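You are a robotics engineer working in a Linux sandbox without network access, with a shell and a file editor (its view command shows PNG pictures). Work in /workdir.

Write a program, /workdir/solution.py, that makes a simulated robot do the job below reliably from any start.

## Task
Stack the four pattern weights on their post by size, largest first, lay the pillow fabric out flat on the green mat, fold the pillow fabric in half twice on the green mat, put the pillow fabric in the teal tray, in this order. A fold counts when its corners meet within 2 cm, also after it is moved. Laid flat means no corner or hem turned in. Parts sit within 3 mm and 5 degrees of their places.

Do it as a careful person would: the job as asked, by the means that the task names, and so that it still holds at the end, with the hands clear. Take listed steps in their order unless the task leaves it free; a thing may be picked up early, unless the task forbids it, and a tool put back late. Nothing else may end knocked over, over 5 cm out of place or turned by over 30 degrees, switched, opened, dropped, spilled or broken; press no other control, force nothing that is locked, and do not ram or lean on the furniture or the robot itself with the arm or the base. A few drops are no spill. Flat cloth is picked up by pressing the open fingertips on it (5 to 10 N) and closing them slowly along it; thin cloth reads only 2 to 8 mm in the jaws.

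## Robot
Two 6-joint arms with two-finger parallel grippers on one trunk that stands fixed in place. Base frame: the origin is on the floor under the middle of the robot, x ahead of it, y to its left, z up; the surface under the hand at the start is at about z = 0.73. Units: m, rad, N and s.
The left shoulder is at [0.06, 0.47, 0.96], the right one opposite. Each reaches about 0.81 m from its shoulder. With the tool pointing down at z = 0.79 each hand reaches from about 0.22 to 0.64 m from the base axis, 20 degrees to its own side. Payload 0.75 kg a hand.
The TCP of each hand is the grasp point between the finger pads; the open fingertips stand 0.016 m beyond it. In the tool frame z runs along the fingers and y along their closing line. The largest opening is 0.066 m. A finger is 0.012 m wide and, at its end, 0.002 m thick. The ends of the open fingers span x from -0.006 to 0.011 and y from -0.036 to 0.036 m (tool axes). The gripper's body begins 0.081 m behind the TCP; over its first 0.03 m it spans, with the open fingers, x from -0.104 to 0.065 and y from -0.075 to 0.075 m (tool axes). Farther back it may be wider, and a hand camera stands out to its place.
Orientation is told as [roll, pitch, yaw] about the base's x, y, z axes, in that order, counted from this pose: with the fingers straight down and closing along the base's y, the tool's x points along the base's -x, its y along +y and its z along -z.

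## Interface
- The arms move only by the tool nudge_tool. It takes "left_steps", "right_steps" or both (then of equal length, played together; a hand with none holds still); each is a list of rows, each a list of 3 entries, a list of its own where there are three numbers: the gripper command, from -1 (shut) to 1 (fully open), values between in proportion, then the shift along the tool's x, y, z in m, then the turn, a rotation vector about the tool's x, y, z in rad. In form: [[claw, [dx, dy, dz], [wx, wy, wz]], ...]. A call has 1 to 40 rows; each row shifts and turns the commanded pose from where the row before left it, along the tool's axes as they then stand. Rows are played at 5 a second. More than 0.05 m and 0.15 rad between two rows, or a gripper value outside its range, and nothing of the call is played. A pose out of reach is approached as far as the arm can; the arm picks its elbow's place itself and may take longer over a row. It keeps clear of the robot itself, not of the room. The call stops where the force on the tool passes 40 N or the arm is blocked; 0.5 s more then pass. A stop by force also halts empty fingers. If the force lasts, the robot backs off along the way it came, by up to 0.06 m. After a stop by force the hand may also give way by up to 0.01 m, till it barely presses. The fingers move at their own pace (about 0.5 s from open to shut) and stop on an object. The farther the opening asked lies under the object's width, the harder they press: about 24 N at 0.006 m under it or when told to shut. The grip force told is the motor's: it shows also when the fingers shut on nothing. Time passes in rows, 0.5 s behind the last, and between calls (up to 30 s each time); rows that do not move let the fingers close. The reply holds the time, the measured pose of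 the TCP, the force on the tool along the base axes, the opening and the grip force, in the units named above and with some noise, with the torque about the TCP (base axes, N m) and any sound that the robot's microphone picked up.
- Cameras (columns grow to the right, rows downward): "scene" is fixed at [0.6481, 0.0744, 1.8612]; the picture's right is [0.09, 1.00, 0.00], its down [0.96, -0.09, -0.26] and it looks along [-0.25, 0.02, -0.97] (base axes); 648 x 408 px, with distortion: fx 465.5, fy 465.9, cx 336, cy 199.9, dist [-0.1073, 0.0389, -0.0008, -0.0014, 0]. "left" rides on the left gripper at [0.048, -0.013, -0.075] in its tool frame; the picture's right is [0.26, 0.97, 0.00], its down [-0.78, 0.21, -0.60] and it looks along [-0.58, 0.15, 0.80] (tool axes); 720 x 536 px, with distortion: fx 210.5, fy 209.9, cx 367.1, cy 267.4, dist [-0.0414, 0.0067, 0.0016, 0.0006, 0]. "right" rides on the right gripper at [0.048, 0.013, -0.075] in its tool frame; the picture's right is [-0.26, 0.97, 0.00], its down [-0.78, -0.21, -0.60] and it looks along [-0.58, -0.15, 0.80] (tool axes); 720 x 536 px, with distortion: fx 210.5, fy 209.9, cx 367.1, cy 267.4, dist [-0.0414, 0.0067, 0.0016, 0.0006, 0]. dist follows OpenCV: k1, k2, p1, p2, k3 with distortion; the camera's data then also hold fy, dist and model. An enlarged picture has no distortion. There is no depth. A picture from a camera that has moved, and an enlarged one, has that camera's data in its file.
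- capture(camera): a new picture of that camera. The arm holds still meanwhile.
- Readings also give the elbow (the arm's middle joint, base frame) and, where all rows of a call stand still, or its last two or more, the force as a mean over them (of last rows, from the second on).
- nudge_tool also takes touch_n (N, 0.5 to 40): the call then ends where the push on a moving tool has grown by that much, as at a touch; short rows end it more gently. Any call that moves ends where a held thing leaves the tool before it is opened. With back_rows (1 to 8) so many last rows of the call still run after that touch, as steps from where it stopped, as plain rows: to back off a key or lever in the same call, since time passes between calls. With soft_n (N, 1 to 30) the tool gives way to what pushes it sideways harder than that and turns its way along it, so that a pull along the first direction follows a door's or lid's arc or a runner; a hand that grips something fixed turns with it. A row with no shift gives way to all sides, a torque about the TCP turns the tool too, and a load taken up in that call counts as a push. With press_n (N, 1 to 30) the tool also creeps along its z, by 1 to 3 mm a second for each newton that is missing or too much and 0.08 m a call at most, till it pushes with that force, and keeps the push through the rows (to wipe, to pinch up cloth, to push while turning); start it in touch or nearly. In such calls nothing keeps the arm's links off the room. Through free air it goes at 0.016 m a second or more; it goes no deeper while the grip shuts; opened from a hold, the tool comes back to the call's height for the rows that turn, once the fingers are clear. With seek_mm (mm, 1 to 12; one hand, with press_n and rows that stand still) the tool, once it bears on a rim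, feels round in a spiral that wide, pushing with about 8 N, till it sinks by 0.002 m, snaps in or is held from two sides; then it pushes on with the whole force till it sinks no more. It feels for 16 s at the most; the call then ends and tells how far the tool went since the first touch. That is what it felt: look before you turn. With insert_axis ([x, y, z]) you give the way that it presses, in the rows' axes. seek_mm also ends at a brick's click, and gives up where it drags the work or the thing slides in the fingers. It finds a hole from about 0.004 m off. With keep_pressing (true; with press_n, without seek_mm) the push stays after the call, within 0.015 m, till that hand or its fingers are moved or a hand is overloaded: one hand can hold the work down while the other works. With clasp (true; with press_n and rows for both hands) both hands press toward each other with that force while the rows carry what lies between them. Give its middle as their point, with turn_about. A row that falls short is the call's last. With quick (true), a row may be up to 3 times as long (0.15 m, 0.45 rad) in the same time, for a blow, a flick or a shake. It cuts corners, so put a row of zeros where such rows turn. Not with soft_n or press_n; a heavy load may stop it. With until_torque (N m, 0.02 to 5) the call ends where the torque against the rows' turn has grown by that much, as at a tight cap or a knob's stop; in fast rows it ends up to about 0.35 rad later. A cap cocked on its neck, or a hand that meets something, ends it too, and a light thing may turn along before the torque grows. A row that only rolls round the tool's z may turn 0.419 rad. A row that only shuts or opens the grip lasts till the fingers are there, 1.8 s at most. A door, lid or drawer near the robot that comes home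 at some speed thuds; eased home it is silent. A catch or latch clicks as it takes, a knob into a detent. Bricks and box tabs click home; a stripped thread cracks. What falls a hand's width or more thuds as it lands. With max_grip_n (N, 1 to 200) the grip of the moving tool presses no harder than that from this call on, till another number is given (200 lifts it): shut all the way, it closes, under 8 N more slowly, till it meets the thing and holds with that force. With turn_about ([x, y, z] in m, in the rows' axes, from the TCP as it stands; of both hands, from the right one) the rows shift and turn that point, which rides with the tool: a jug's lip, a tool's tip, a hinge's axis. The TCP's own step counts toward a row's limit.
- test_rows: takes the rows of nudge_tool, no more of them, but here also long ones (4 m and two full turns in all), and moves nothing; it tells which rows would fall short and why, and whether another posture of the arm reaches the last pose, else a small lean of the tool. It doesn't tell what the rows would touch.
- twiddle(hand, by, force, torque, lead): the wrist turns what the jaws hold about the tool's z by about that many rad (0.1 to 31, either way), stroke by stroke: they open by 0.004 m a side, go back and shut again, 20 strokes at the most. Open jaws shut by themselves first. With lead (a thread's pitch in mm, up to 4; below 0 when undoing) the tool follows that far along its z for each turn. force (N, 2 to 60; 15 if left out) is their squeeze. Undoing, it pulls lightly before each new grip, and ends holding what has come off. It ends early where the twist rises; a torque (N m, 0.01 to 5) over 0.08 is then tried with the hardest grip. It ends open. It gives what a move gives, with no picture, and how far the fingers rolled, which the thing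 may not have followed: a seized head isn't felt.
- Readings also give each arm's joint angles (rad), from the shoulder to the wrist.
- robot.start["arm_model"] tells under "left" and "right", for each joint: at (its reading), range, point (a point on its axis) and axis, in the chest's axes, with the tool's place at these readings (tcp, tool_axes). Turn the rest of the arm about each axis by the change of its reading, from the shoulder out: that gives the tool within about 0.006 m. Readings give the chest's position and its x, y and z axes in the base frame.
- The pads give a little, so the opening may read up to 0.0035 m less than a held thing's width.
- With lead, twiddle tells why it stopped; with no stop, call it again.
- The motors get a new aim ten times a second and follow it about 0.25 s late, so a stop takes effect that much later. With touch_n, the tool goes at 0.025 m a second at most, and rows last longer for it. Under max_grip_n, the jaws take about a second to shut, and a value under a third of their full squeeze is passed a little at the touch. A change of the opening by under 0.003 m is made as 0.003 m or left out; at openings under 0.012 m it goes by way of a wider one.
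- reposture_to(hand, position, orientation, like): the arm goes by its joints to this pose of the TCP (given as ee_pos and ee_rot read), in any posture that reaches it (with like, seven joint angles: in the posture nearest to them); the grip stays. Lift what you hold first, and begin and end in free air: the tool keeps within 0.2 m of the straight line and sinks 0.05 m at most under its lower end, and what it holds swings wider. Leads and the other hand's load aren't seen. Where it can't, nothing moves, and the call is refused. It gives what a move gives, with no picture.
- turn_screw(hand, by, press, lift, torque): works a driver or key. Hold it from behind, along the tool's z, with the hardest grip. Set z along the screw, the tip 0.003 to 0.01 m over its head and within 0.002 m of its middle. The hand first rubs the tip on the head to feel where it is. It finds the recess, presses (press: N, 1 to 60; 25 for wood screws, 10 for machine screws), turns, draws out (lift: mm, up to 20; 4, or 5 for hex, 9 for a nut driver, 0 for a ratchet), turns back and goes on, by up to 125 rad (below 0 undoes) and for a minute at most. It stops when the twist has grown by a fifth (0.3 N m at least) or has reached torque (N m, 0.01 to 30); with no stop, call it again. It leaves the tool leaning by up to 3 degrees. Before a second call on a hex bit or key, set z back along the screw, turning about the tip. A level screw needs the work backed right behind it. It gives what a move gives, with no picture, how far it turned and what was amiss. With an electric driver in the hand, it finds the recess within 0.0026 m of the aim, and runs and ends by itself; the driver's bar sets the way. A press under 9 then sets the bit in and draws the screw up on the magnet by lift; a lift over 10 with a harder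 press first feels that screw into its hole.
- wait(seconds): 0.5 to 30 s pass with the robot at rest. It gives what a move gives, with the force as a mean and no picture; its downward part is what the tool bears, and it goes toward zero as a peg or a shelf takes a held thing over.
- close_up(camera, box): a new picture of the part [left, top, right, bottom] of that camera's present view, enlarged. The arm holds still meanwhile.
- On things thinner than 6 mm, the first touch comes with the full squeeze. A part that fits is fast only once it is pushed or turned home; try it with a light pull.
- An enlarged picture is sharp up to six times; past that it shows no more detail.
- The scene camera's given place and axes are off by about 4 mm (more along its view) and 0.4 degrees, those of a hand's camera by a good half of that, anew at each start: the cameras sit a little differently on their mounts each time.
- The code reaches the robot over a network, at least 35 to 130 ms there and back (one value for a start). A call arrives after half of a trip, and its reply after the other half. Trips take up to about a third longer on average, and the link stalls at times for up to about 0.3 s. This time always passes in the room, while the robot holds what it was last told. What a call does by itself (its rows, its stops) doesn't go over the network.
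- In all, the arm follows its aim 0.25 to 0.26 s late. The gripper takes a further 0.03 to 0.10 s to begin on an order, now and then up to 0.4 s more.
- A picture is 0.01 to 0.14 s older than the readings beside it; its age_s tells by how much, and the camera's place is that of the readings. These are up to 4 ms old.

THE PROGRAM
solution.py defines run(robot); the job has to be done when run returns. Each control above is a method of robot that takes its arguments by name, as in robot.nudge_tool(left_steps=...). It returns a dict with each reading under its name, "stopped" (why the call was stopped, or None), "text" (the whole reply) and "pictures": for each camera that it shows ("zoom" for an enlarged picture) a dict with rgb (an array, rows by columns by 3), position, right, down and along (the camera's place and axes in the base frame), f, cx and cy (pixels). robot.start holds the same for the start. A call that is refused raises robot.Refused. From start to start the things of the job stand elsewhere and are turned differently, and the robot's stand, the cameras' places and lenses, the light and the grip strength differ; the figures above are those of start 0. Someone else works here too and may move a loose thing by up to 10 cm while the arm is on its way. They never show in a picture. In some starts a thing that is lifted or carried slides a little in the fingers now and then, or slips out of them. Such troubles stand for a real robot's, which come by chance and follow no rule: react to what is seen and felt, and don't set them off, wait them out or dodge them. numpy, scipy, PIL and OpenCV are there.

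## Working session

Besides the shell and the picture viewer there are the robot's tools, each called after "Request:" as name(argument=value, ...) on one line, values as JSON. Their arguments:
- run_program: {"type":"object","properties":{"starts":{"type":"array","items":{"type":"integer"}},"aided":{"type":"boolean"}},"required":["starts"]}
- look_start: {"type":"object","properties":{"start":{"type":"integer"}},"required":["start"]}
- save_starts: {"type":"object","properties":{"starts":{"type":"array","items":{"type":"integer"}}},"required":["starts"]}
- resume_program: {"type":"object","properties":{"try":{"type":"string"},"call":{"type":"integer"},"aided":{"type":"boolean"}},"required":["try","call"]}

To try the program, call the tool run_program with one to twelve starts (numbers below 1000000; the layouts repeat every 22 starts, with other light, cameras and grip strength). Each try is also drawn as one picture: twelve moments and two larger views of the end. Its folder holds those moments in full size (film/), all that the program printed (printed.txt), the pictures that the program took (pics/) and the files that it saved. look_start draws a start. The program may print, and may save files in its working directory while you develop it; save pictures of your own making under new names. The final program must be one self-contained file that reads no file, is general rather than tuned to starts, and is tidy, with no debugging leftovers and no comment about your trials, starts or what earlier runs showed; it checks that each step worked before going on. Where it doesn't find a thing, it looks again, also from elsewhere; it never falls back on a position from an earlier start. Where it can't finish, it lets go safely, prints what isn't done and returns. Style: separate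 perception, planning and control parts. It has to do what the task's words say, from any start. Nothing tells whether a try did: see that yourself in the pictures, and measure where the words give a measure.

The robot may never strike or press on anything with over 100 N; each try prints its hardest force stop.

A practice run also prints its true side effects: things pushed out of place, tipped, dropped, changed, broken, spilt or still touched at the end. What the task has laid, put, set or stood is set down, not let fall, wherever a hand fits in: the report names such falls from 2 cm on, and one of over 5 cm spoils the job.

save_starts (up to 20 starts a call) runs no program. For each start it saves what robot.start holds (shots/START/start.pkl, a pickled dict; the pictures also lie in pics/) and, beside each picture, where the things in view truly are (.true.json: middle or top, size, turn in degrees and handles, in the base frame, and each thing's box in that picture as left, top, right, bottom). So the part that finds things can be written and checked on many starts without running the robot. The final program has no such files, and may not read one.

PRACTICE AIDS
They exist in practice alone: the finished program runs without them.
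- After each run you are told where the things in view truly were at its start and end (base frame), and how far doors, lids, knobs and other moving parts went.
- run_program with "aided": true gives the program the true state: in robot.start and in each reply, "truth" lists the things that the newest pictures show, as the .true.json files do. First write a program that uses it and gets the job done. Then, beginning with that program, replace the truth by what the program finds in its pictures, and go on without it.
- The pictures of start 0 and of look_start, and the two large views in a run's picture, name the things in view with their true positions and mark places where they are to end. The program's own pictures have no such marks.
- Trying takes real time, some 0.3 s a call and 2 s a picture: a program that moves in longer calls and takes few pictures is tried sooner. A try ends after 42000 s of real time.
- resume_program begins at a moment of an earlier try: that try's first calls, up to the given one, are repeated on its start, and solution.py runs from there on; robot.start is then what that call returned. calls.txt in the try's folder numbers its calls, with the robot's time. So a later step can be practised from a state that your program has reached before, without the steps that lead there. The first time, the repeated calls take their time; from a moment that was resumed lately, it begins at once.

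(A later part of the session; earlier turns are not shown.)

Request:
run_program(starts=[200,201,202,203,204,205,206,207,208,209,210,211], aided=true)

```text
start 200: the program ran to its end; ended at 524 s after 358 calls; force stops 0; side effects: pillow fabric is still touched; picture: runs/156_start200/film.png
truly, at the start (base frame, m): weight post middle [0.533, -0.404, 0.772], turned 109.0 degrees; large pattern weight middle [0.398, -0.451, 0.744], turned -98.0 degrees; medium pattern weight middle [0.315, -0.371, 0.744], turned -98.0 degrees; small pattern weight middle [0.305, -0.449, 0.744], turned -98.0 degrees; tiny pattern weight middle [0.409, -0.375, 0.744], turned -98.0 degrees; pillow fabric middle [0.696, 0.342, 0.753], its own corners [[0.748, 0.454, 0.745], [0.583, 0.402, 0.739], [0.628, 0.234, 0.739], [0.82, 0.296, 0.747]], 27% lying open; green mat top [0.475, -0.025, 0.73], turned 90.0 degrees; fabric tray top [0.383, 0.321, 0.734], turned -81.0 degrees; pattern weight tray middle [0.356, -0.415, 0.736], turned -98.0 degrees; teal tray middle [0.383, 0.321, 0.75], turned -81.0 degrees
truly, at the end (base frame, m): weight post middle [0.533, -0.404, 0.772], turned 109.0 degrees; large pattern weight middle [0.398, -0.451, 0.744], turned -98.0 degrees; medium pattern weight middle [0.315, -0.371, 0.744], turned -98.0 degrees; small pattern weight middle [0.305, -0.449, 0.744], turned -98.0 degrees; tiny pattern weight middle [0.409, -0.375, 0.744], turned -98.0 degrees; pillow fabric middle [0.435, -0.047, 0.738], its own corners [[0.369, -0.268, 0.731], [0.313, 0.078, 0.731], [0.393, 0.131, 0.731], [0.524, -0.087, 0.735]], 54% lying open; green mat top [0.475, -0.025, 0.73], turned 90.0 degrees; fabric tray top [0.383, 0.321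, 0.734], turned -81.0 degrees; pattern weight tray middle [0.356, -0.415, 0.736], turned -98.0 degrees; teal tray middle [0.383, 0.321, 0.75], turned -81.0 degrees

start 201: the program ran to its end; ended at 452 s after 319 calls; force stops 0; side effects: none; picture: runs/156_start201/film.png
truly, at the start (base frame, m): weight post middle [0.569, -0.28, 0.772], turned -178.0 degrees; large pattern weight middle [0.437, -0.343, 0.744], turned -105.0 degrees; medium pattern weight middle [0.364, -0.253, 0.744], turned -105.0 degrees; small pattern weight middle [0.331, -0.317, 0.744], turned -63.0 degrees; tiny pattern weight middle [0.457, -0.268, 0.744], turned -105.0 degrees; pillow fabric middle [0.679, 0.483, 0.753], its own corners [[0.743, 0.588, 0.745], [0.573, 0.554, 0.739], [0.6, 0.382, 0.739], [0.798, 0.423, 0.747]], 28% lying open; green mat top [0.475, 0.075, 0.73], turned 90.0 degrees; fabric tray top [0.384, 0.413, 0.734], turned -91.0 degrees; teal tray middle [0.384, 0.413, 0.75], turned -91.0 degrees; pattern weight tray middle [0.399, -0.302, 0.736], turned -105.0 degrees
truly, at the end (base frame, m): weight post middle [0.569, -0.28, 0.772], turned -178.0 degrees; large pattern weight middle [0.437, -0.343, 0.744], turned -105.0 degrees; medium pattern weight middle [0.364, -0.253, 0.744], turned -105.0 degrees; small pattern weight middle [0.331, -0.317, 0.744], turned -63.0 degrees; tiny pattern weight middle [0.457, -0.268, 0.744], turned -105.0 degrees; pillow fabric middle [0.378, 0.059, 0.735], its own corners [[0.338, 0.092, 0.742], [0.313, -0.05, 0.731], [0.306, -0.057, 0.731], [0.313, -0.047, 0.733]], 27% lying open; green mat top [0.475, 0.075, 0.73], turned 90.0 degrees; fabric tray top [0.384, 0.413, 0.734], turned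 -91.0 degrees; pattern weight tray middle [0.399, -0.302, 0.736], turned -105.0 degrees; teal tray middle [0.384, 0.413, 0.75], turned -91.0 degrees

start 202: the program ran to its end; ended at 443 s after 303 calls; force stops 0; side effects: none; picture: runs/156_start202/film.png
truly, at the start (base frame, m): weight post middle [0.562, -0.352, 0.772], turned 2.0 degrees; large pattern weight middle [0.422, -0.427, 0.744], turned 68.0 degrees; medium pattern weight middle [0.326, -0.364, 0.744], turned -77.0 degrees; small pattern weight middle [0.344, -0.44, 0.744], turned -77.0 degrees; tiny pattern weight middle [0.415, -0.334, 0.744], turned -77.0 degrees; pillow fabric middle [0.63, 0.399, 0.753], its own corners [[0.716, 0.488, 0.745], [0.543, 0.492, 0.739], [0.53, 0.319, 0.739], [0.733, 0.315, 0.747]], 27% lying open; green mat top [0.475, -0.025, 0.73], turned 90.0 degrees; fabric tray top [0.368, 0.356, 0.734], turned -88.0 degrees; pattern weight tray middle [0.38, -0.39, 0.736], turned -77.0 degrees; teal tray middle [0.368, 0.356, 0.75], turned -88.0 degrees
truly, at the end (base frame, m): weight post middle [0.562, -0.352, 0.772], turned 2.0 degrees; large pattern weight middle [0.422, -0.427, 0.744], turned 68.0 degrees; medium pattern weight middle [0.326, -0.364, 0.744], turned -77.0 degrees; small pattern weight middle [0.344, -0.44, 0.744], turned -77.0 degrees; tiny pattern weight middle [0.415, -0.334, 0.744], turned -77.0 degrees; pillow fabric middle [0.483, -0.034, 0.732], its own corners [[0.581, 0.176, 0.731], [0.632, -0.227, 0.73], [0.334, -0.257, 0.731], [0.35, 0.161, 0.731]], 97% lying open; green mat top [0.475, -0.025, 0.73], turned 90.0 degrees; fabric tray top [0.368, 0.356, 0.734], turned -88.0 degrees; teal tray middle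 [0.368, 0.356, 0.75], turned -88.0 degrees; pattern weight tray middle [0.38, -0.39, 0.736], turned -77.0 degrees

start 203: the program ran to its end; ended at 462 s after 319 calls; force stops 0; side effects: none; picture: runs/156_start203/film.png
truly, at the start (base frame, m): weight post middle [0.574, -0.277, 0.772], turned -60.0 degrees; large pattern weight middle [0.427, -0.377, 0.744], turned -82.0 degrees; medium pattern weight middle [0.344, -0.328, 0.744], turned -149.0 degrees; small pattern weight middle [0.337, -0.4, 0.744], turned -82.0 degrees; tiny pattern weight middle [0.419, -0.289, 0.744], turned 31.0 degrees; pillow fabric middle [0.681, 0.433, 0.753], its own corners [[0.752, 0.534, 0.745], [0.58, 0.512, 0.739], [0.595, 0.338, 0.739], [0.795, 0.366, 0.747]], 27% lying open; green mat top [0.475, 0.025, 0.73], turned 90.0 degrees; fabric tray top [0.385, 0.411, 0.734], turned -86.0 degrees; pattern weight tray middle [0.377, -0.354, 0.736], turned -82.0 degrees; teal tray middle [0.385, 0.411, 0.75], turned -86.0 degrees
truly, at the end (base frame, m): weight post middle [0.574, -0.277, 0.772], turned -60.0 degrees; large pattern weight middle [0.427, -0.377, 0.744], turned -82.0 degrees; medium pattern weight middle [0.344, -0.328, 0.744], turned -149.0 degrees; small pattern weight middle [0.337, -0.4, 0.744], turned -82.0 degrees; tiny pattern weight middle [0.419, -0.289, 0.744], turned 31.0 degrees; pillow fabric middle [0.391, 0.412, 0.738], its own corners [[0.32, 0.308, 0.743], [0.324, 0.313, 0.735], [0.322, 0.3, 0.735], [0.323, 0.309, 0.737]], 27% lying open; green mat top [0.475, 0.025, 0.73], turned 90.0 degrees; fabric tray top [0.385, 0.411, 0.734], turned -86.0 degrees; teal tray middle [0.385, 0.411, 0.75], turned -86.0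 degrees; remnant basket middle [0.682, 0.431, 0.76], turned -84.0 degrees; pattern weight tray middle [0.377, -0.354, 0.736], turned -82.0 degrees

start 204: the program ran to its end; ended at 577 s after 398 calls; force stops 1, the hardest at 40 N; side effects: none; picture: runs/156_start204/film.png
truly, at the start (base frame, m): weight post middle [0.544, -0.309, 0.772], turned -153.0 degrees; large pattern weight middle [0.416, -0.442, 0.744], turned -94.0 degrees; medium pattern weight middle [0.328, -0.367, 0.744], turned -94.0 degrees; small pattern weight middle [0.325, -0.453, 0.744], turned -151.0 degrees; tiny pattern weight middle [0.421, -0.365, 0.744], turned -94.0 degrees; pillow fabric middle [0.656, 0.329, 0.753], its own corners [[0.773, 0.368, 0.745], [0.621, 0.452, 0.739], [0.53, 0.303, 0.739], [0.709, 0.207, 0.747]], 27% lying open; green mat top [0.475, -0.025, 0.73], turned 90.0 degrees; fabric tray top [0.366, 0.381, 0.734], turned -96.0 degrees; pattern weight tray middle [0.371, -0.409, 0.736], turned -94.0 degrees; teal tray middle [0.366, 0.381, 0.75], turned -96.0 degrees
truly, at the end (base frame, m): weight post middle [0.544, -0.309, 0.772], turned -153.0 degrees; large pattern weight middle [0.416, -0.442, 0.744], turned -94.0 degrees; medium pattern weight middle [0.328, -0.367, 0.744], turned -94.0 degrees; small pattern weight middle [0.325, -0.453, 0.744], turned -151.0 degrees; tiny pattern weight middle [0.421, -0.365, 0.744], turned -94.0 degrees; pillow fabric middle [0.37, 0.382, 0.738], its own corners [[0.281, 0.283, 0.74], [0.294, 0.291, 0.735], [0.286, 0.288, 0.736], [0.284, 0.282, 0.735]], 26% lying open; green mat top [0.475, -0.025, 0.73], turned 90.0 degrees; fabric tray top [0.366, 0.381, 0.734], turned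 -96.0 degrees; teal tray middle [0.366, 0.381, 0.75], turned -96.0 degrees; remnant basket middle [0.655, 0.326, 0.76], turned -120.0 degrees; pattern weight tray middle [0.371, -0.409, 0.736], turned -94.0 degrees

start 205: the program ran to its end; ended at 494 s after 340 calls; force stops 4, the hardest at 104 N; side effects: none; picture: runs/156_start205/film.png
truly, at the start (base frame, m): weight post middle [0.573, -0.366, 0.772], turned 131.0 degrees; large pattern weight middle [0.403, -0.447, 0.744], turned -94.0 degrees; medium pattern weight middle [0.324, -0.37, 0.744], turned 111.0 degrees; small pattern weight middle [0.326, -0.443, 0.744], turned 1.0 degrees; tiny pattern weight middle [0.408, -0.37, 0.744], turned -94.0 degrees; pillow fabric middle [0.649, 0.318, 0.753], its own corners [[0.746, 0.395, 0.745], [0.574, 0.422, 0.739], [0.54, 0.251, 0.739], [0.74, 0.222, 0.747]], 27% lying open; green mat top [0.475, -0.025, 0.73], turned 90.0 degrees; fabric tray top [0.393, 0.366, 0.734], turned -94.0 degrees; teal tray middle [0.393, 0.366, 0.75], turned -94.0 degrees; pattern weight tray middle [0.358, -0.414, 0.736], turned -94.0 degrees; remnant basket middle [0.65, 0.315, 0.76], turned -100.0 degrees
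truly, at the end (base frame, m): weight post middle [0.528, -0.415, 0.772], turned 131.0 degrees; large pattern weight middle [0.403, -0.447, 0.744], turned -94.0 degrees; medium pattern weight middle [0.324, -0.37, 0.744], turned 111.0 degrees; small pattern weight middle [0.326, -0.443, 0.744], turned 1.0 degrees; tiny pattern weight middle [0.408, -0.37, 0.744], turned -94.0 degrees; pillow fabric middle [0.406, 0.344, 0.738], its own corners [[0.304, 0.267, 0.758], [0.342, 0.248, 0.735], [0.333, 0.244, 0.735], [0.324, 0.246, 0.748]], 29% lying open; green mat top [0.475, -0.025, 0.73], turned 90.0 degrees; fabric tray top [0.405, 0.359, 0.734], turned -93.0 degrees; teal tray middle [0.405, 0.359, 0.75], turned -93.0 degrees; pattern weight tray middle [0.358, -0.414, 0.736], turned -94.0 degrees

start 206: the program ran to its end; ended at 458 s after 308 calls; force stops 0; side effects: none; picture: runs/156_start206/film.png
truly, at the start (base frame, m): weight post middle [0.56, -0.364, 0.772], turned -36.0 degrees; large pattern weight middle [0.422, -0.431, 0.744], turned -90.0 degrees; medium pattern weight middle [0.329, -0.364, 0.744], turned -90.0 degrees; small pattern weight middle [0.329, -0.442, 0.744], turned -90.0 degrees; tiny pattern weight middle [0.407, -0.353, 0.744], turned -172.0 degrees; pillow fabric middle [0.647, 0.311, 0.753], its own corners [[0.718, 0.412, 0.745], [0.546, 0.39, 0.739], [0.56, 0.217, 0.739], [0.761, 0.244, 0.747]], 28% lying open; green mat top [0.475, -0.025, 0.73], turned 90.0 degrees; fabric tray top [0.398, 0.363, 0.734], turned -87.0 degrees; pattern weight tray middle [0.375, -0.401, 0.736], turned -90.0 degrees; teal tray middle [0.398, 0.363, 0.75], turned -87.0 degrees
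truly, at the end (base frame, m): weight post middle [0.56, -0.364, 0.772], turned -36.0 degrees; large pattern weight middle [0.422, -0.431, 0.744], turned -90.0 degrees; medium pattern weight middle [0.329, -0.364, 0.744], turned -90.0 degrees; small pattern weight middle [0.329, -0.442, 0.744], turned -90.0 degrees; tiny pattern weight middle [0.407, -0.353, 0.744], turned -172.0 degrees; pillow fabric middle [0.43, -0.088, 0.747], its own corners [[0.487, -0.221, 0.735], [0.387, -0.078, 0.731], [0.408, 0.136, 0.74], [0.353, -0.119, 0.731]], 28% lying open; green mat top [0.475, -0.025, 0.73], turned 90.0 degrees; fabric tray top [0.398, 0.363, 0.734], turned -87.0 degrees; teal tray middle [0.398, 0.363, 0.75], turned -87.0 degrees; pattern weight tray middle [0.375, -0.401, 0.736], turned -90.0 degrees

start 207: the program ran to its end; ended at 555 s after 383 calls; force stops 0; side effects: none; picture: runs/156_start207/film.png
truly, at the start (base frame, m): weight post middle [0.588, -0.411, 0.772], turned -172.0 degrees; large pattern weight middle [0.381, -0.424, 0.744], turned 70.0 degrees; medium pattern weight middle [0.339, -0.336, 0.744], turned -109.0 degrees; small pattern weight middle [0.313, -0.41, 0.744], turned -109.0 degrees; tiny pattern weight middle [0.429, -0.358, 0.744], turned -109.0 degrees; pillow fabric middle [0.633, 0.353, 0.753], its own corners [[0.741, 0.412, 0.745], [0.577, 0.468, 0.739], [0.514, 0.306, 0.739], [0.706, 0.242, 0.747]], 27% lying open; green mat top [0.475, -0.025, 0.73], turned 90.0 degrees; fabric tray top [0.367, 0.395, 0.734], turned -91.0 degrees; pattern weight tray middle [0.37, -0.387, 0.736], turned -109.0 degrees
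truly, at the end (base frame, m): weight post middle [0.588, -0.411, 0.772], turned -172.0 degrees; large pattern weight middle [0.381, -0.424, 0.744], turned 70.0 degrees; medium pattern weight middle [0.339, -0.336, 0.744], turned -109.0 degrees; small pattern weight middle [0.313, -0.41, 0.744], turned -109.0 degrees; tiny pattern weight middle [0.429, -0.358, 0.744], turned -109.0 degrees; pillow fabric middle [0.367, 0.385, 0.738], its own corners [[0.284, 0.286, 0.742], [0.295, 0.284, 0.735], [0.292, 0.281, 0.736], [0.289, 0.287, 0.736]], 27% lying open; green mat top [0.475, -0.025, 0.73], turned 90.0 degrees; fabric tray top [0.367, 0.395, 0.734], turned -91.0 degrees; teal tray middle [0.367, 0.395, 0.75], turned -91.0 degrees; remnant basket middle [0.633, 0.35, 0.76], turned -110.0 degrees; pattern weight tray middle [0.37, -0.387, 0.736], turned -109.0 degrees

start 208: the program ran to its end; ended at 610 s after 412 calls; force stops 0; side effects: none; picture: runs/156_start208/film.png
truly, at the start (base frame, m): weight post middle [0.583, -0.274, 0.772], turned 79.0 degrees; large pattern weight middle [0.467, -0.388, 0.744], turned -84.0 degrees; medium pattern weight middle [0.368, -0.329, 0.744], turned -84.0 degrees; small pattern weight middle [0.375, -0.407, 0.744], turned -84.0 degrees; tiny pattern weight middle [0.478, -0.314, 0.744], turned 145.0 degrees; pillow fabric middle [0.664, 0.413, 0.753], its own corners [[0.736, 0.513, 0.745], [0.564, 0.493, 0.739], [0.577, 0.319, 0.739], [0.778, 0.345, 0.747]], 27% lying open; green mat top [0.525, 0.025, 0.73], turned 90.0 degrees; fabric tray top [0.407, 0.382, 0.734], turned -87.0 degrees; teal tray middle [0.407, 0.382, 0.75], turned -87.0 degrees; pattern weight tray middle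 [0.417, -0.362, 0.736], turned -84.0 degrees
truly, at the end (base frame, m): weight post middle [0.583, -0.274, 0.772], turned 79.0 degrees; large pattern weight middle [0.467, -0.388, 0.744], turned -84.0 degrees; medium pattern weight middle [0.368, -0.329, 0.744], turned -84.0 degrees; small pattern weight middle [0.375, -0.407, 0.744], turned -84.0 degrees; tiny pattern weight middle [0.478, -0.314, 0.744], turned 145.0 degrees; pillow fabric middle [0.411, 0.034, 0.735], its own corners [[0.343, -0.066, 0.732], [0.359, -0.076, 0.731], [0.354, -0.086, 0.732], [0.341, -0.058, 0.736]], 28% lying open; green mat top [0.525, 0.025, 0.73], turned 90.0 degrees; fabric tray top [0.407, 0.382, 0.734], turned -87.0 degrees; teal tray middle [0.407, 0.382, 0.75], turned -87.0 degrees; pattern weight tray middle [0.417, -0.362, 0.736], turned -84.0 degrees

start 209: the program ran to its end; ended at 609 s after 405 calls; force stops 0; side effects: none; picture: runs/156_start209/film.png
truly, at the start (base frame, m): weight post middle [0.55, -0.311, 0.772], turned -159.0 degrees; large pattern weight middle [0.385, -0.442, 0.744], turned -89.0 degrees; medium pattern weight middle [0.291, -0.376, 0.744], turned -89.0 degrees; small pattern weight middle [0.277, -0.453, 0.744], turned -16.0 degrees; tiny pattern weight middle [0.394, -0.366, 0.744], turned 1.0 degrees; pillow fabric middle [0.659, 0.388, 0.753], its own corners [[0.718, 0.496, 0.745], [0.55, 0.454, 0.739], [0.584, 0.283, 0.739], [0.78, 0.334, 0.747]], 27% lying open; green mat top [0.475, -0.025, 0.73], turned 90.0 degrees; fabric tray top [0.379, 0.34, 0.734], turned -80.0 degrees; pattern weight tray middle [0.337, -0.413, 0.736], turned -89.0 degrees; teal tray middle [0.379, 0.34, 0.75],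 turned -80.0 degrees
truly, at the end (base frame, m): weight post middle [0.55, -0.311, 0.772], turned -159.0 degrees; large pattern weight middle [0.385, -0.442, 0.744], turned -89.0 degrees; medium pattern weight middle [0.291, -0.376, 0.744], turned -89.0 degrees; small pattern weight middle [0.277, -0.453, 0.744], turned -16.0 degrees; tiny pattern weight middle [0.394, -0.366, 0.744], turned 1.0 degrees; pillow fabric middle [0.433, -0.004, 0.734], its own corners [[0.529, -0.101, 0.731], [0.522, -0.096, 0.734], [0.521, -0.08, 0.747], [0.525, -0.092, 0.731]], 27% lying open; green mat top [0.475, -0.025, 0.73], turned 90.0 degrees; fabric tray top [0.379, 0.34, 0.734], turned -80.0 degrees; teal tray middle [0.379, 0.34, 0.75], turned -80.0 degrees; pattern weight tray middle [0.337, -0.413, 0.736], turned -89.0 degrees

start 210: the program ran to its end; ended at 493 s after 364 calls; force stops 0; side effects: pillow fabric is still touched; picture: runs/156_start210/film.png
truly, at the start (base frame, m): weight post middle [0.611, -0.281, 0.772], turned -6.0 degrees; large pattern weight middle [0.476, -0.364, 0.744], turned -85.0 degrees; medium pattern weight middle [0.377, -0.305, 0.744], turned -85.0 degrees; small pattern weight middle [0.385, -0.383, 0.744], turned -85.0 degrees; tiny pattern weight middle [0.455, -0.307, 0.744], turned 6.0 degrees; pillow fabric middle [0.657, 0.45, 0.753], its own corners [[0.732, 0.547, 0.745], [0.56, 0.533, 0.739], [0.566, 0.359, 0.739], [0.767, 0.377, 0.747]], 27% lying open; green mat top [0.525, 0.025, 0.73], turned 90.0 degrees; fabric tray top [0.406, 0.435, 0.734], turned -88.0 degrees; pattern weight tray middle [0.427, -0.339, 0.736], turned -85.0 degrees; teal tray middle [0.406, 0.435, 0.75],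 turned -88.0 degrees
truly, at the end (base frame, m): weight post middle [0.611, -0.281, 0.772], turned -6.0 degrees; large pattern weight middle [0.476, -0.364, 0.744], turned -85.0 degrees; medium pattern weight middle [0.377, -0.305, 0.744], turned -85.0 degrees; small pattern weight middle [0.385, -0.383, 0.744], turned -85.0 degrees; tiny pattern weight middle [0.455, -0.307, 0.744], turned 6.0 degrees; pillow fabric middle [0.404, 0.051, 0.74], its own corners [[0.48, 0.099, 0.73], [0.403, 0.04, 0.731], [0.41, -0.173, 0.738], [0.337, 0.197, 0.735]], 38% lying open; green mat top [0.525, 0.025, 0.73], turned 90.0 degrees; fabric tray top [0.406, 0.435, 0.734], turned -88.0 degrees; teal tray middle [0.406, 0.435, 0.75], turned -88.0 degrees; remnant basket middle [0.658, 0.447, 0.76], turned -87.0 degrees; pattern weight tray middle [0.427, -0.339, 0.736], turned -85.0 degrees

start 211: the program ran to its end; ended at 512 s after 351 calls; force stops 0; side effects: none; picture: runs/156_start211/film.png
truly, at the start (base frame, m): weight post middle [0.573, -0.384, 0.772], turned 38.0 degrees; large pattern weight middle [0.407, -0.437, 0.744], turned -86.0 degrees; medium pattern weight middle [0.309, -0.376, 0.744], turned -86.0 degrees; small pattern weight middle [0.315, -0.454, 0.744], turned -86.0 degrees; tiny pattern weight middle [0.401, -0.36, 0.744], turned -86.0 degrees; pillow fabric middle [0.607, 0.377, 0.753], its own corners [[0.681, 0.475, 0.745], [0.509, 0.459, 0.739], [0.518, 0.285, 0.739], [0.719, 0.306, 0.747]], 27% lying open; green mat top [0.475, -0.025, 0.73], turned 90.0 degrees; fabric tray top [0.357, 0.369, 0.734], turned -91.0 degrees; pattern weight tray middle [0.358, -0.41, 0.736], turned -86.0 degrees; teal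 tray middle [0.357, 0.369, 0.75], turned -91.0 degrees
truly, at the end (base frame, m): weight post middle [0.573, -0.384, 0.772], turned 38.0 degrees; large pattern weight middle [0.407, -0.437, 0.744], turned -86.0 degrees; medium pattern weight middle [0.309, -0.376, 0.744], turned -86.0 degrees; small pattern weight middle [0.315, -0.454, 0.744], turned -86.0 degrees; tiny pattern weight middle [0.401, -0.36, 0.744], turned -86.0 degrees; pillow fabric middle [0.362, 0.366, 0.738], its own corners [[0.289, 0.267, 0.737], [0.294, 0.256, 0.735], [0.291, 0.254, 0.736], [0.291, 0.267, 0.736]], 27% lying open; green mat top [0.475, -0.025, 0.73], turned 90.0 degrees; fabric tray top [0.357, 0.369, 0.734], turned -91.0 degrees; teal tray middle [0.357, 0.369, 0.75], turned -91.0 degrees; remnant basket middle [0.608, 0.374, 0.76], turned -86.0 degrees; pattern weight tray middle [0.358, -0.41, 0.736], turned -86.0 degrees
```

```bash
cd /workdir; for d in runs/156_start*; do echo "== ${d##*/} $(grep -E 'NOTE (FLAT|MISHAP|FAILED|DONE|P )|force on the tool' $d/log.txt | sed -E 's/^\[([0-9]+) ([0-9]+)s [0-9]+r\] +(NOTE )?/\1:\2 /; s/the fabric.s corners/corners/; s/MISHAP/M/' | cut -c1-110 | tr '\n' '|')"; done; python3 tmp/f2.py 156 | cut -c1-16,60-; python3 tmp/tr.py 156; python3 tmp/k2.py 156
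```

```text
== 156_start200 190:264 FLAT 264 -1.0|190:264 P lat=0.028 rel=1|273:395 M the packet's corners do not lie open on each other|358:524 FAILED time|
== 156_start201 184:250 FLAT 250 -1.0|184:250 P lat=0.015 rel=0|315:447 M corners do not meet|319:451 FAILED time|
== 156_start202 175:249 M a corner has slipped out|303:441 FAILED time|
== 156_start203 117:166 FLAT 166 -1.0|117:166 P lat=0.015 rel=1|319:462 DONE 462|
== 156_start204 264:368 FLAT 368 -1.0|264:368 P lat=0.015 rel=0|298:430 >> nudge_tool ['stopped in row 3 (left hand): the force on the tool passed its limit at 40 N (the read|298:430 STOP stopped in row 3 (left hand): the force on the tool passed its limit at 40 N (the readings are fr|398:577 DONE 577|
== 156_start205 183:260 FLAT 260 -1.0|183:260 P lat=0.015 rel=1|308:458 >> nudge_tool ['stopped in row 3 (left hand): the force on the tool passed its limit at 104 N (the rea|308:458 STOP stopped in row 3 (left hand): the force on the tool passed its limit at 104 N (the readings are f|310:460 >> nudge_tool ['stopped in row 3 (left hand): the force on the tool passed its limit at 49 N (the read|310:460 STOP stopped in row 3 (left hand): the force on the tool passed its limit at 49 N (the readings are fr|323:475 >> nudge_tool ['stopped in row 3 (left hand): the force on the tool passed its limit at 80 N (the read|323:475 STOP stopped in row 3 (left hand): the force on the tool passed its limit at 80 N (the readings are fr|325:477 >> nudge_tool ['stopped in row 3 (left hand): the force on the tool passed its limit at 59 N (the read|325:477 STOP stopped in row 3 (left hand): the force on the tool passed its limit at 59 N (the readings are fr|336:489 M corners have parted in the tray|340:492 FAILED time|
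== 156_start206 299:441 M the fabric shows no long hem|308:457 FAILED time|
== 156_start207 121:163 FLAT 163 -1.0|121:163 P lat=0.028 rel=1|383:555 DONE 555|
== 156_start208 262:371 FLAT 371 -1.0|262:371 P lat=0.028 rel=1|408:605 M corners do not meet|412:609 FAILED time|
== 156_start209 175:242 FLAT 242 -1.0|175:242 P lat=0.028 rel=1|246:361 M the packet's corners do not lie open on each other|330:482 FLAT 482 1.0|330:482 P lat=0.028 rel=0|401:603 M the packet's corners do not lie open on each other|405:607 FAILED time|
== 156_start210 162:200 FLAT 200 -1.0|162:200 P lat=0.015 rel=1|290:392 M corners do not meet|364:493 FAILED time|
== 156_start211 127:171 FLAT 171 -1.0|127:171 P lat=0.028 rel=0|351:511 DONE 511|
156 200 231 r 2 , -6, 18] 0 [ -4, -2, -4] hand [-50, 17, 20] 3 [  2, -6, 18] end3 [-80,  8,  3] 0 [-100, 57, 18] 1 [ -7,  9
156 201 214 r 2 , -9, -1] 0 [-32, -6, -0] hand [-63, 17, 18] 3 [ -3, -9, -0] end3 [-31,  7, 18] 0 [-151, 51, 11] 1 [ -7,  6
156 203 147 r 2 , -5, 30] 0 [ -1,-14, -2] hand [-53, 18, 17] 3 [ 11, -5, 28] end3 [ -3,  8,  4] 0 [-29,  5, 24] 1 [-11,  6
156 204 294 r 4 , -7, 22] 0 [ -2,-15,  6] hand [-58, 20, 13] 3 [  5, -6, 22] end3 [  4,  8,  3] 0 [ -4,  1, 18] 1 [ -6, 10
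156 205 216 r 2 ,-12, 12] 0 [ -2,-17,  8] hand [-50, 18, 19] 3 [  2,-12, 11] end3 [-16,  4, 18] 0 [-22,  3, 33] 1 [ -6, 11
156 207 154 r 2 ,-12, 18] 0 [ -3, -9, -2] hand [-51, 16, 19] 3 [  0,-12, 20] end3 [ -9, -1,  7] 0 [-31, -1, 16] 1 [ -9,  5
156 208 306 r 2 , -5, 30] 0 [  1,-14, -2] hand [-54, 16, 18] 3 [  6,-10, 28] end3 [-19,  0, 15] 0 [-39, -2, 20] 1 [ -8,  6
156 209 205 r 2 ,-11, 27] 0 [  1,-15, -2] hand [-50, 16, 19] 3 [ 11,-11, 25] end3 [ -6, 18,  3] 0 [-27, 22, 20] 1 [ -7,  9
156 209 360 l 2 , -2, 26] 0 [ -2,-12, -0] hand [-59, 18, 21] 3 [  4, -2, 26] end3 [ -6,  6,  5] 0 [-37,  6, 24] 1 [ -9,  2
156 210 203 r 2 , -1, 28] 0 [ -0,-12, -4] hand [-53, 22, 19] 3 [  9, -2, 26] end3 [ 13, 10,  3] 0 [-20,  7, 19] 1 [ -7, 12
156 211 157 r 2 , -8, 32] 0 [ -2,-13, -1] hand [-56, 25, 21] 3 [  9, -9, 29] end3 [ -5,  6,  3] 0 [-27,  7, 20] 1 [-13,  1
156 203 286 r 3 0.0048 0[  5, -4]3[  4, -6]1[ 12, -6] 0[  4, -4]3[  3, -6]1[ 11, -5] 0[  9,  1]3[  7, -2]1[ 12, -3]
156 204 379 r 1 0.005 0[ -9, -6]3[-10, -5]1[  6,-10] 0[ -8, -2]3[-10, -5]1[  5,-10] 0[ -5,  4]3[ -6,  1]1[  4, -8]
156 205 287 r 1 0.0043 0[ -8,  6]3[ -2,  9]1[  7,-11] 0[ -5,  9]3[ -1, 11]1[  6,-10] 0[ 22, 31]3[  2,  8]1[  5, -9]
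156 207 336 r 3 0.0036 0[  5,  4]3[  5,  2]1[ 10, -3] 0[  5,  4]3[  4,  2]1[ 10, -3] 0[  8,  6]3[  6,  3]1[  4, -4]
156 211 331 r 4 0.0035 0[  4, -5]3[  5, -6]1[ 13, -0] 0[  3, -5]3[  5, -7]1[ 13, -1] 0[ 13,  2]3[ 13, -0]1[  2, -3]
156 | 200 | 0 | 190 | n0 z 5 f3 z 1 side -3 -> low-up [ -1, -7] z 1, 1 | n1 z 1 f2 z 1 side -2 -> low-up [ -8,  9] z 1, 1 | hems | [ -5,  2] | 
156 | 201 | 0 | 184 | n0 z 1 f3 z 1 side  0 -> low-up [  0, -6] z 1, 1 | n1 z 1 f2 z 1 side  0 -> low-up [ -7,  7] z 1, 1 | hems | [ -9,  3] | 
156 | 203 | 0 | 117 | n0 z 3 f3 z 1 side -1 -> low-up [ -4,-13] z 1, 1 | n1 z 1 f2 z 1 side  4 -> low-up [ -5, 10] z 2, 1 | hems | [  0,  1] | 
156 | 204 | 0 | 264 | n0 z 2 f3 z 1 side  1 -> low-up [ -5, -4] z 3, 6 | n1 z 1 f2 z 1 side -3 -> low-up [-11,  5] z 4, 6 | hems | [ -6, -1] | 
156 | 205 | 0 | 183 | n0 z 1 f3 z 1 side-11 -> low-up [ -5,-10] z10, 1 | n1 z 1 f2 z 1 side -1 -> low-up [-11,  7] z 1, 1 | hems | [ -1,  0] | 
156 | 207 | 0 | 121 | n0 z 2 f3 z 1 side -4 -> low-up [ -3,-10] z 1, 1 | n1 z 1 f2 z 1 side  2 -> low-up [ -4, 10] z 1, 1 | hems | [ -2,  0] | 
156 | 208 | 0 | 262 | n0 z10 f3 z 1 side -7 -> low-up [ -1, -4] z 1, 4 | n1 z 7 f2 z 1 side  3 -> low-up [ -8,  5] z 1, 1 | hems | [ -6, -5] | 
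156 | 209 | 0 | 175 | n0 z 3 f3 z 2 side  2 -> low-up [ -3, -7] z 1, 6 | n1 z 1 f2 z 1 side -4 -> low-up [ -7,  9] z 1, 1 | hems | [ -4,  4] | 
156 | 209 | 1 | 330 | n3 z 1 f0 z 1 side  3 -> low-up [ -3,  6] z 1, 1 | n2 z 1 f1 z 6 side -2 -> low-up [ -1, -8] z 1, 7 | hems | [ -0,  0] | 
156 | 210 | 0 | 162 | n0 z 2 f3 z 1 side -2 -> low-up [ -7,-12] z 1, 2 | n1 z 1 f2 z 1 side  2 -> low-up [-11,  9] z 1, 1 | hems | [  1,  2] | 
156 | 211 | 0 | 127 | n0 z 1 f3 z 1 side -2 -> low-up [ -4,-15] z 1, 3 | n1 z 1 f2 z 1 side  0 -> low-up [ 11, 18] z 3, 1 | hems | [ -6, -0] | BAD
```

```bash
cd /workdir; sed -n '/^\[29[0-9] /,/^\[33[0-9] /p' runs/156_start205/log.txt | grep -v "fabric \[\[" | cut -c1-260 | head -50; for s in 201 208 209 210 211 207 203; do echo == $s; grep -E "NOTE (gap|fit|ruck|beyond|MISHAP)|PINCHED" runs/156_start$s/log.txt | sed -E 's/^\[([0-9]+) [0-9]+s [0-9]+r\] +(NOTE )?/\1 /' | tail -22 | grep -v -E "ruck|fit" | tr '\n' '|'; echo; done
```

```text
[291 431s 904r]    left [0.3883 0.1101 0.7314] err [ 2.6 -1.1  7.7] [-0.6 -0.3 -0.2] F [-4.0, 4.4, 16.9] o 0.0378 q [0.79 0.71 1.58 0.16 0.75 0.64]
[293 435s 920r] PINCHED left 0.0043
[295 435s 922r] post [ 0.5299 -0.4171] 0.81 ('off', [-1.1, 1.9], 0.772)
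[295 435s 923r] teal tray [0.3966 0.3606] 0.84 ('off', [0.6, -1.4], 0.75)
[295 435s 923r] basket [0.6518 0.3078] 0.69 ('off', [-1.2, -3.2], 0.76)
[295 435s 923r] weight tray [ 0.3601 -0.419 ] 0.8 ('off', [-0.9, -1.0], 0.736)
[300 449s 970r] post [ 0.5299 -0.4171] 0.81 ('off', [-1.1, 1.9], 0.772)
[300 449s 971r] teal tray [0.3956 0.3606] 0.87 ('off', [-0.4, -1.4], 0.75)
[300 449s 971r] basket [0.6518 0.3077] 0.68 ('off', [-1.2, -3.3], 0.76)
[300 449s 971r] weight tray [ 0.3601 -0.419 ] 0.8 ('off', [-0.9, -1.0], 0.736)
[302 449s 973r]    seen 0.0388 Rectangle(middle=array([0.394 , 0.3522]), size=array([0.1894, 0.2252]), yaw=np.float64(-0.11337889024599791))
[302 449s 973r] NOTE FOLD[49,[-22,17,29],[16,-4,5],[6,-8,5],[-2,-5,18]]
[302 449s 973r] NOTE size [34,8] 1.151
[302 449s 973r] NOTE in 1
[306 455s 976r] NOTE ruck [0.69, 16.0, -17.0, 0.1]
[306 455s 976r] NOTE fit 0.91 [11.5  0.1  0.2 -0.2]
[306 455s 976r] NOTE gap 36 [19,-28,15] true 50 [[22,-21,29],[5,19,5],[0,10,5],[2,2,18]]
[308 458s 978r]    >> nudge_tool ['stopped in row 3 (left hand): the force on the tool passed its limit at 104 N (the readings are from after the stop); the commanded pose is now the measured one']
[308 458s 978r] STOP stopped in row 3 (left hand): the force on the tool passed its limit at 104 N (the readings are from after the stop); the commanded pose is now the measured one
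[310 460s 981r]    >> nudge_tool ['stopped in row 3 (left hand): the force on the tool passed its limit at 49 N (the readings are from after the stop); the commanded pose is now the measured one']
[310 460s 981r] STOP stopped in row 3 (left hand): the force on the tool passed its limit at 49 N (the readings are from after the stop); the commanded pose is now the measured one
[315 466s 984r] post [ 0.5299 -0.4171] 0.81 ('off', [-1.1, 1.9], 0.772)
[315 466s 985r] teal tray [0.3996 0.3578] 0.87 ('off', [-0.4, -1.2], 0.75)
[315 466s 985r] basket [0.6519 0.3077] 0.68 ('off', [-1.1, -3.3], 0.76)
[315 466s 985r] weight tray [ 0.3601 -0.4191] 0.8 ('off', [-0.9, -1.1], 0.736)
[317 466s 987r]    seen 0.0388 Rectangle(middle=array([0.3986, 0.3494]), size=array([0.1891, 0.2252]), yaw=np.float64(-0.10752472953778573))
[317 466s 987r] NOTE FOLD[49,[-21,16,29],[17,-4,5],[7,-8,5],[-2,-6,18]]
[317 466s 987r] NOTE size [34,8] 1.15
[317 466s 987r] NOTE in 1
[321 472s 990r] NOTE ruck [0.67, 17.0, -20.0, 0.1]
[321 472s 991r] NOTE fit 0.9 [ 9.7  0.2  0.2 -0.5]
[321 472s 991r] NOTE gap 36 [24,-26,8] true 49 [[25,-19,29],[9,21,5],[4,12,5],[5,2,18]]
[323 475s 993r]    >> nudge_tool ['stopped in row 3 (left hand): the force on the tool passed its limit at 80 N (the readings are from after the stop); the commanded pose is now the measured one']
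[323 475s 993r] STOP stopped in row 3 (left hand): the force on the tool passed its limit at 80 N (the readings are from after the stop); the commanded pose is now the measured one
[325 477s 996r]    >> nudge_tool ['stopped in row 3 (left hand): the force on the tool passed its limit at 59 N (the readings are from after the stop); the commanded pose is now the measured one']
[325 477s 996r] STOP stopped in row 3 (left hand): the force on the tool passed its limit at 59 N (the readings are from after the stop); the commanded pose is now the measured one
[330 483s 999r] post [ 0.5299 -0.4171] 0.81 ('off', [-1.1, 1.9], 0.772)
== 201
155 PINCHED left 0.0019|191 PINCHED left 0.0019|192 PINCHED right 0.0019|219 PINCHED left 0.0048|220 PINCHED right 0.0077|240 beyond [[0,1],[1,-1],[3,-2]] [[148,55],[7,4],[0,-3],[17,2]]|255 gap 15 [13,1,8] true 161 [[156,37,11],[7,4,1],[0,-2,1],[18,1,16]]|270 gap 18 [9,5,16] true 156 [[151,38,12],[7,5,1],[1,-2,1],[11,5,18]]|285 gap 16 [7,5,14] true 154 [[149,38,12],[7,6,1],[0,-1,1],[12,5,19]]|300 gap 25 [11,6,23] true 152 [[147,37,11],[7,6,1],[0,-1,1],[12,5,3]]|315 gap 24 [10,5,22] true 153 [[146,37,12],[6,6,1],[-1,-2,1],[9,6,3]]|315 MISHAP the fabric's corners do not meet|
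== 208
221 PINCHED left 0.0027|270 PINCHED left 0.0019|271 PINCHED right 0.0019|311 PINCHED left 0.0038|312 PINCHED right 0.0023|331 beyond [[-3,3],[-2,2],[-2,2]] [[25,-3],[5,6],[-3,0],[15,0]]|346 gap 29 [26,-5,13] true 30 [[29,-3,13],[9,5,1],[1,-1,2],[19,-1,11]]|362 gap 22 [15,-5,17] true 35 [[24,1,26],[10,4,1],[0,-3,1],[30,-5,13]]|378 gap 32 [22,-4,24] true 33 [[24,1,25],[9,5,1],[0,-2,2],[31,-5,12]]|394 gap 24 [17,-6,16] true 32 [[22,-1,22],[9,6,1],[0,-1,2],[30,-6,10]]|408 gap 23 [18,-12,3] true 31 [[21,-9,2],[9,5,1],[0,-1,2],[29,-10,6]]|408 MISHAP the fabric's corners do not meet|
== 209
77 PINCHED left 0.0022|135 PINCHED right 0.0025|145 PINCHED left 0.0027|182 PINCHED left 0.002|183 PINCHED right 0.002|210 PINCHED left 0.0029|211 PINCHED right 0.0022|231 beyond [[0,12],[1,10],[2,9]] [[25,30],[6,18],[1,9],[5,26]]|246 MISHAP the packet's corners do not lie open on each other|257 PINCHED right 0.0022|282 PINCHED left 0.0017|301 PINCHED right 0.0022|337 PINCHED left 0.002|338 PINCHED right 0.002|365 PINCHED left 0.0078|366 PINCHED right 0.0035|386 beyond [[-3,2],[-2,0],[-1,-1]] [[-3,-2],[4,3],[20,2],[8,0]]|401 MISHAP the packet's corners do not lie open on each other|
== 210
143 PINCHED left 0.0025|169 PINCHED left 0.002|170 PINCHED right 0.002|208 PINCHED left 0.0046|209 PINCHED right 0.0026|229 beyond [[-11,11],[-11,11],[3,0]] [[15,5],[8,11],[0,0],[-12,10]]|244 gap 21 [20,-2,9] true 20 [[20,-2,9],[20,2,1],[13,-10,1],[0,0,5]]|260 gap 17 [6,3,2] true 20 [[5,2,6],[20,3,1],[14,-8,1],[0,-1,4]]|274 gap 33 [21,-2,26] true 19 [[1,1,2],[19,3,1],[13,-8,1],[0,-2,1]]|290 gap 21 [2,-2,8] true 24 [[0,-1,1],[24,2,1],[18,-10,1],[5,-5,1]]|290 MISHAP the fabric's corners do not meet|301 PINCHED left 0.0025|335 PINCHED right 0.0017|352 PINCHED left 0.002|
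== 211
247 gap 9 [7,5,4] true 12 [[7,3,3],[12,-1,1],[0,-1,1],[6,7,2]]|262 gap 9 [4,5,6] true 13 [[3,3,3],[12,-2,1],[-1,-2,1],[5,4,2]]|269 PINCHED left 0.0098|282 gap 9 [7,5,5] true 13 [[6,3,3],[12,-2,1],[-1,-2,1],[5,4,2]]|297 gap 8 [6,5,4] true 13 [[6,3,3],[12,-1,1],[-1,-2,1],[5,5,2]]|303 PINCHED left 0.0094|316 gap 8 [7,4,2] true 12 [[6,2,3],[12,-3,1],[0,-3,1],[5,4,2]]|331 gap 7 [4,5,2] true 13 [[4,3,3],[12,-1,1],[-1,-1,1],[5,4,2]]|338 PINCHED left 0.0035|351 gap 14 [14,-1,6] true 13 [[13,-3,7],[2,2,5],[0,-1,6],[13,-1,6]]|
== 207
287 gap 10 [8,-5,3] true 10 [[8,-6,6],[10,2,1],[1,-2,1],[5,-4,4]]|302 gap 11 [6,-5,9] true 10 [[6,-6,6],[10,2,1],[0,-1,1],[5,-4,3]]|308 PINCHED left 0.0094|321 gap 11 [7,-4,3] true 11 [[6,-5,7],[10,2,1],[0,-2,1],[5,-4,3]]|336 gap 9 [6,-5,3] true 11 [[5,-6,7],[10,1,1],[0,-2,1],[5,-4,3]]|342 PINCHED left 0.0036|355 gap 17 [9,-6,18] true 15 [[8,-7,15],[4,3,5],[0,-1,6],[6,-4,6]]|369 gap 17 [10,-7,16] true 12 [[9,-7,11],[5,3,5],[1,-1,6],[7,-4,7]]|383 gap 17 [9,-8,17] true 13 [[6,-10,12],[4,1,5],[1,-2,6],[7,-5,6]]|
== 203
220 gap 19 [2,6,18] true 19 [[1,4,17],[11,3,1],[-1,-2,1],[2,5,3]]|234 gap 7 [2,2,3] true 15 [[0,0,7],[14,0,1],[2,-5,1],[5,0,3]]|240 PINCHED left 0.0093|252 gap 7 [4,4,5] true 13 [[3,3,10],[10,4,1],[-1,-2,1],[2,4,4]]|258 PINCHED left 0.0096|270 gap 9 [5,5,6] true 13 [[5,3,10],[11,4,1],[-1,-2,1],[3,4,4]]|286 gap 7 [6,4,4] true 14 [[5,2,8],[11,4,1],[-1,-2,1],[3,4,4]]|292 PINCHED left 0.0048|305 gap 15 [9,0,17] true 15 [[9,-2,17],[12,1,5],[0,-2,5],[7,1,8]]|319 gap 11 [8,-2,12] true 13 [[8,-3,13],[13,1,5],[0,-2,5],[9,0,7]]|
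```

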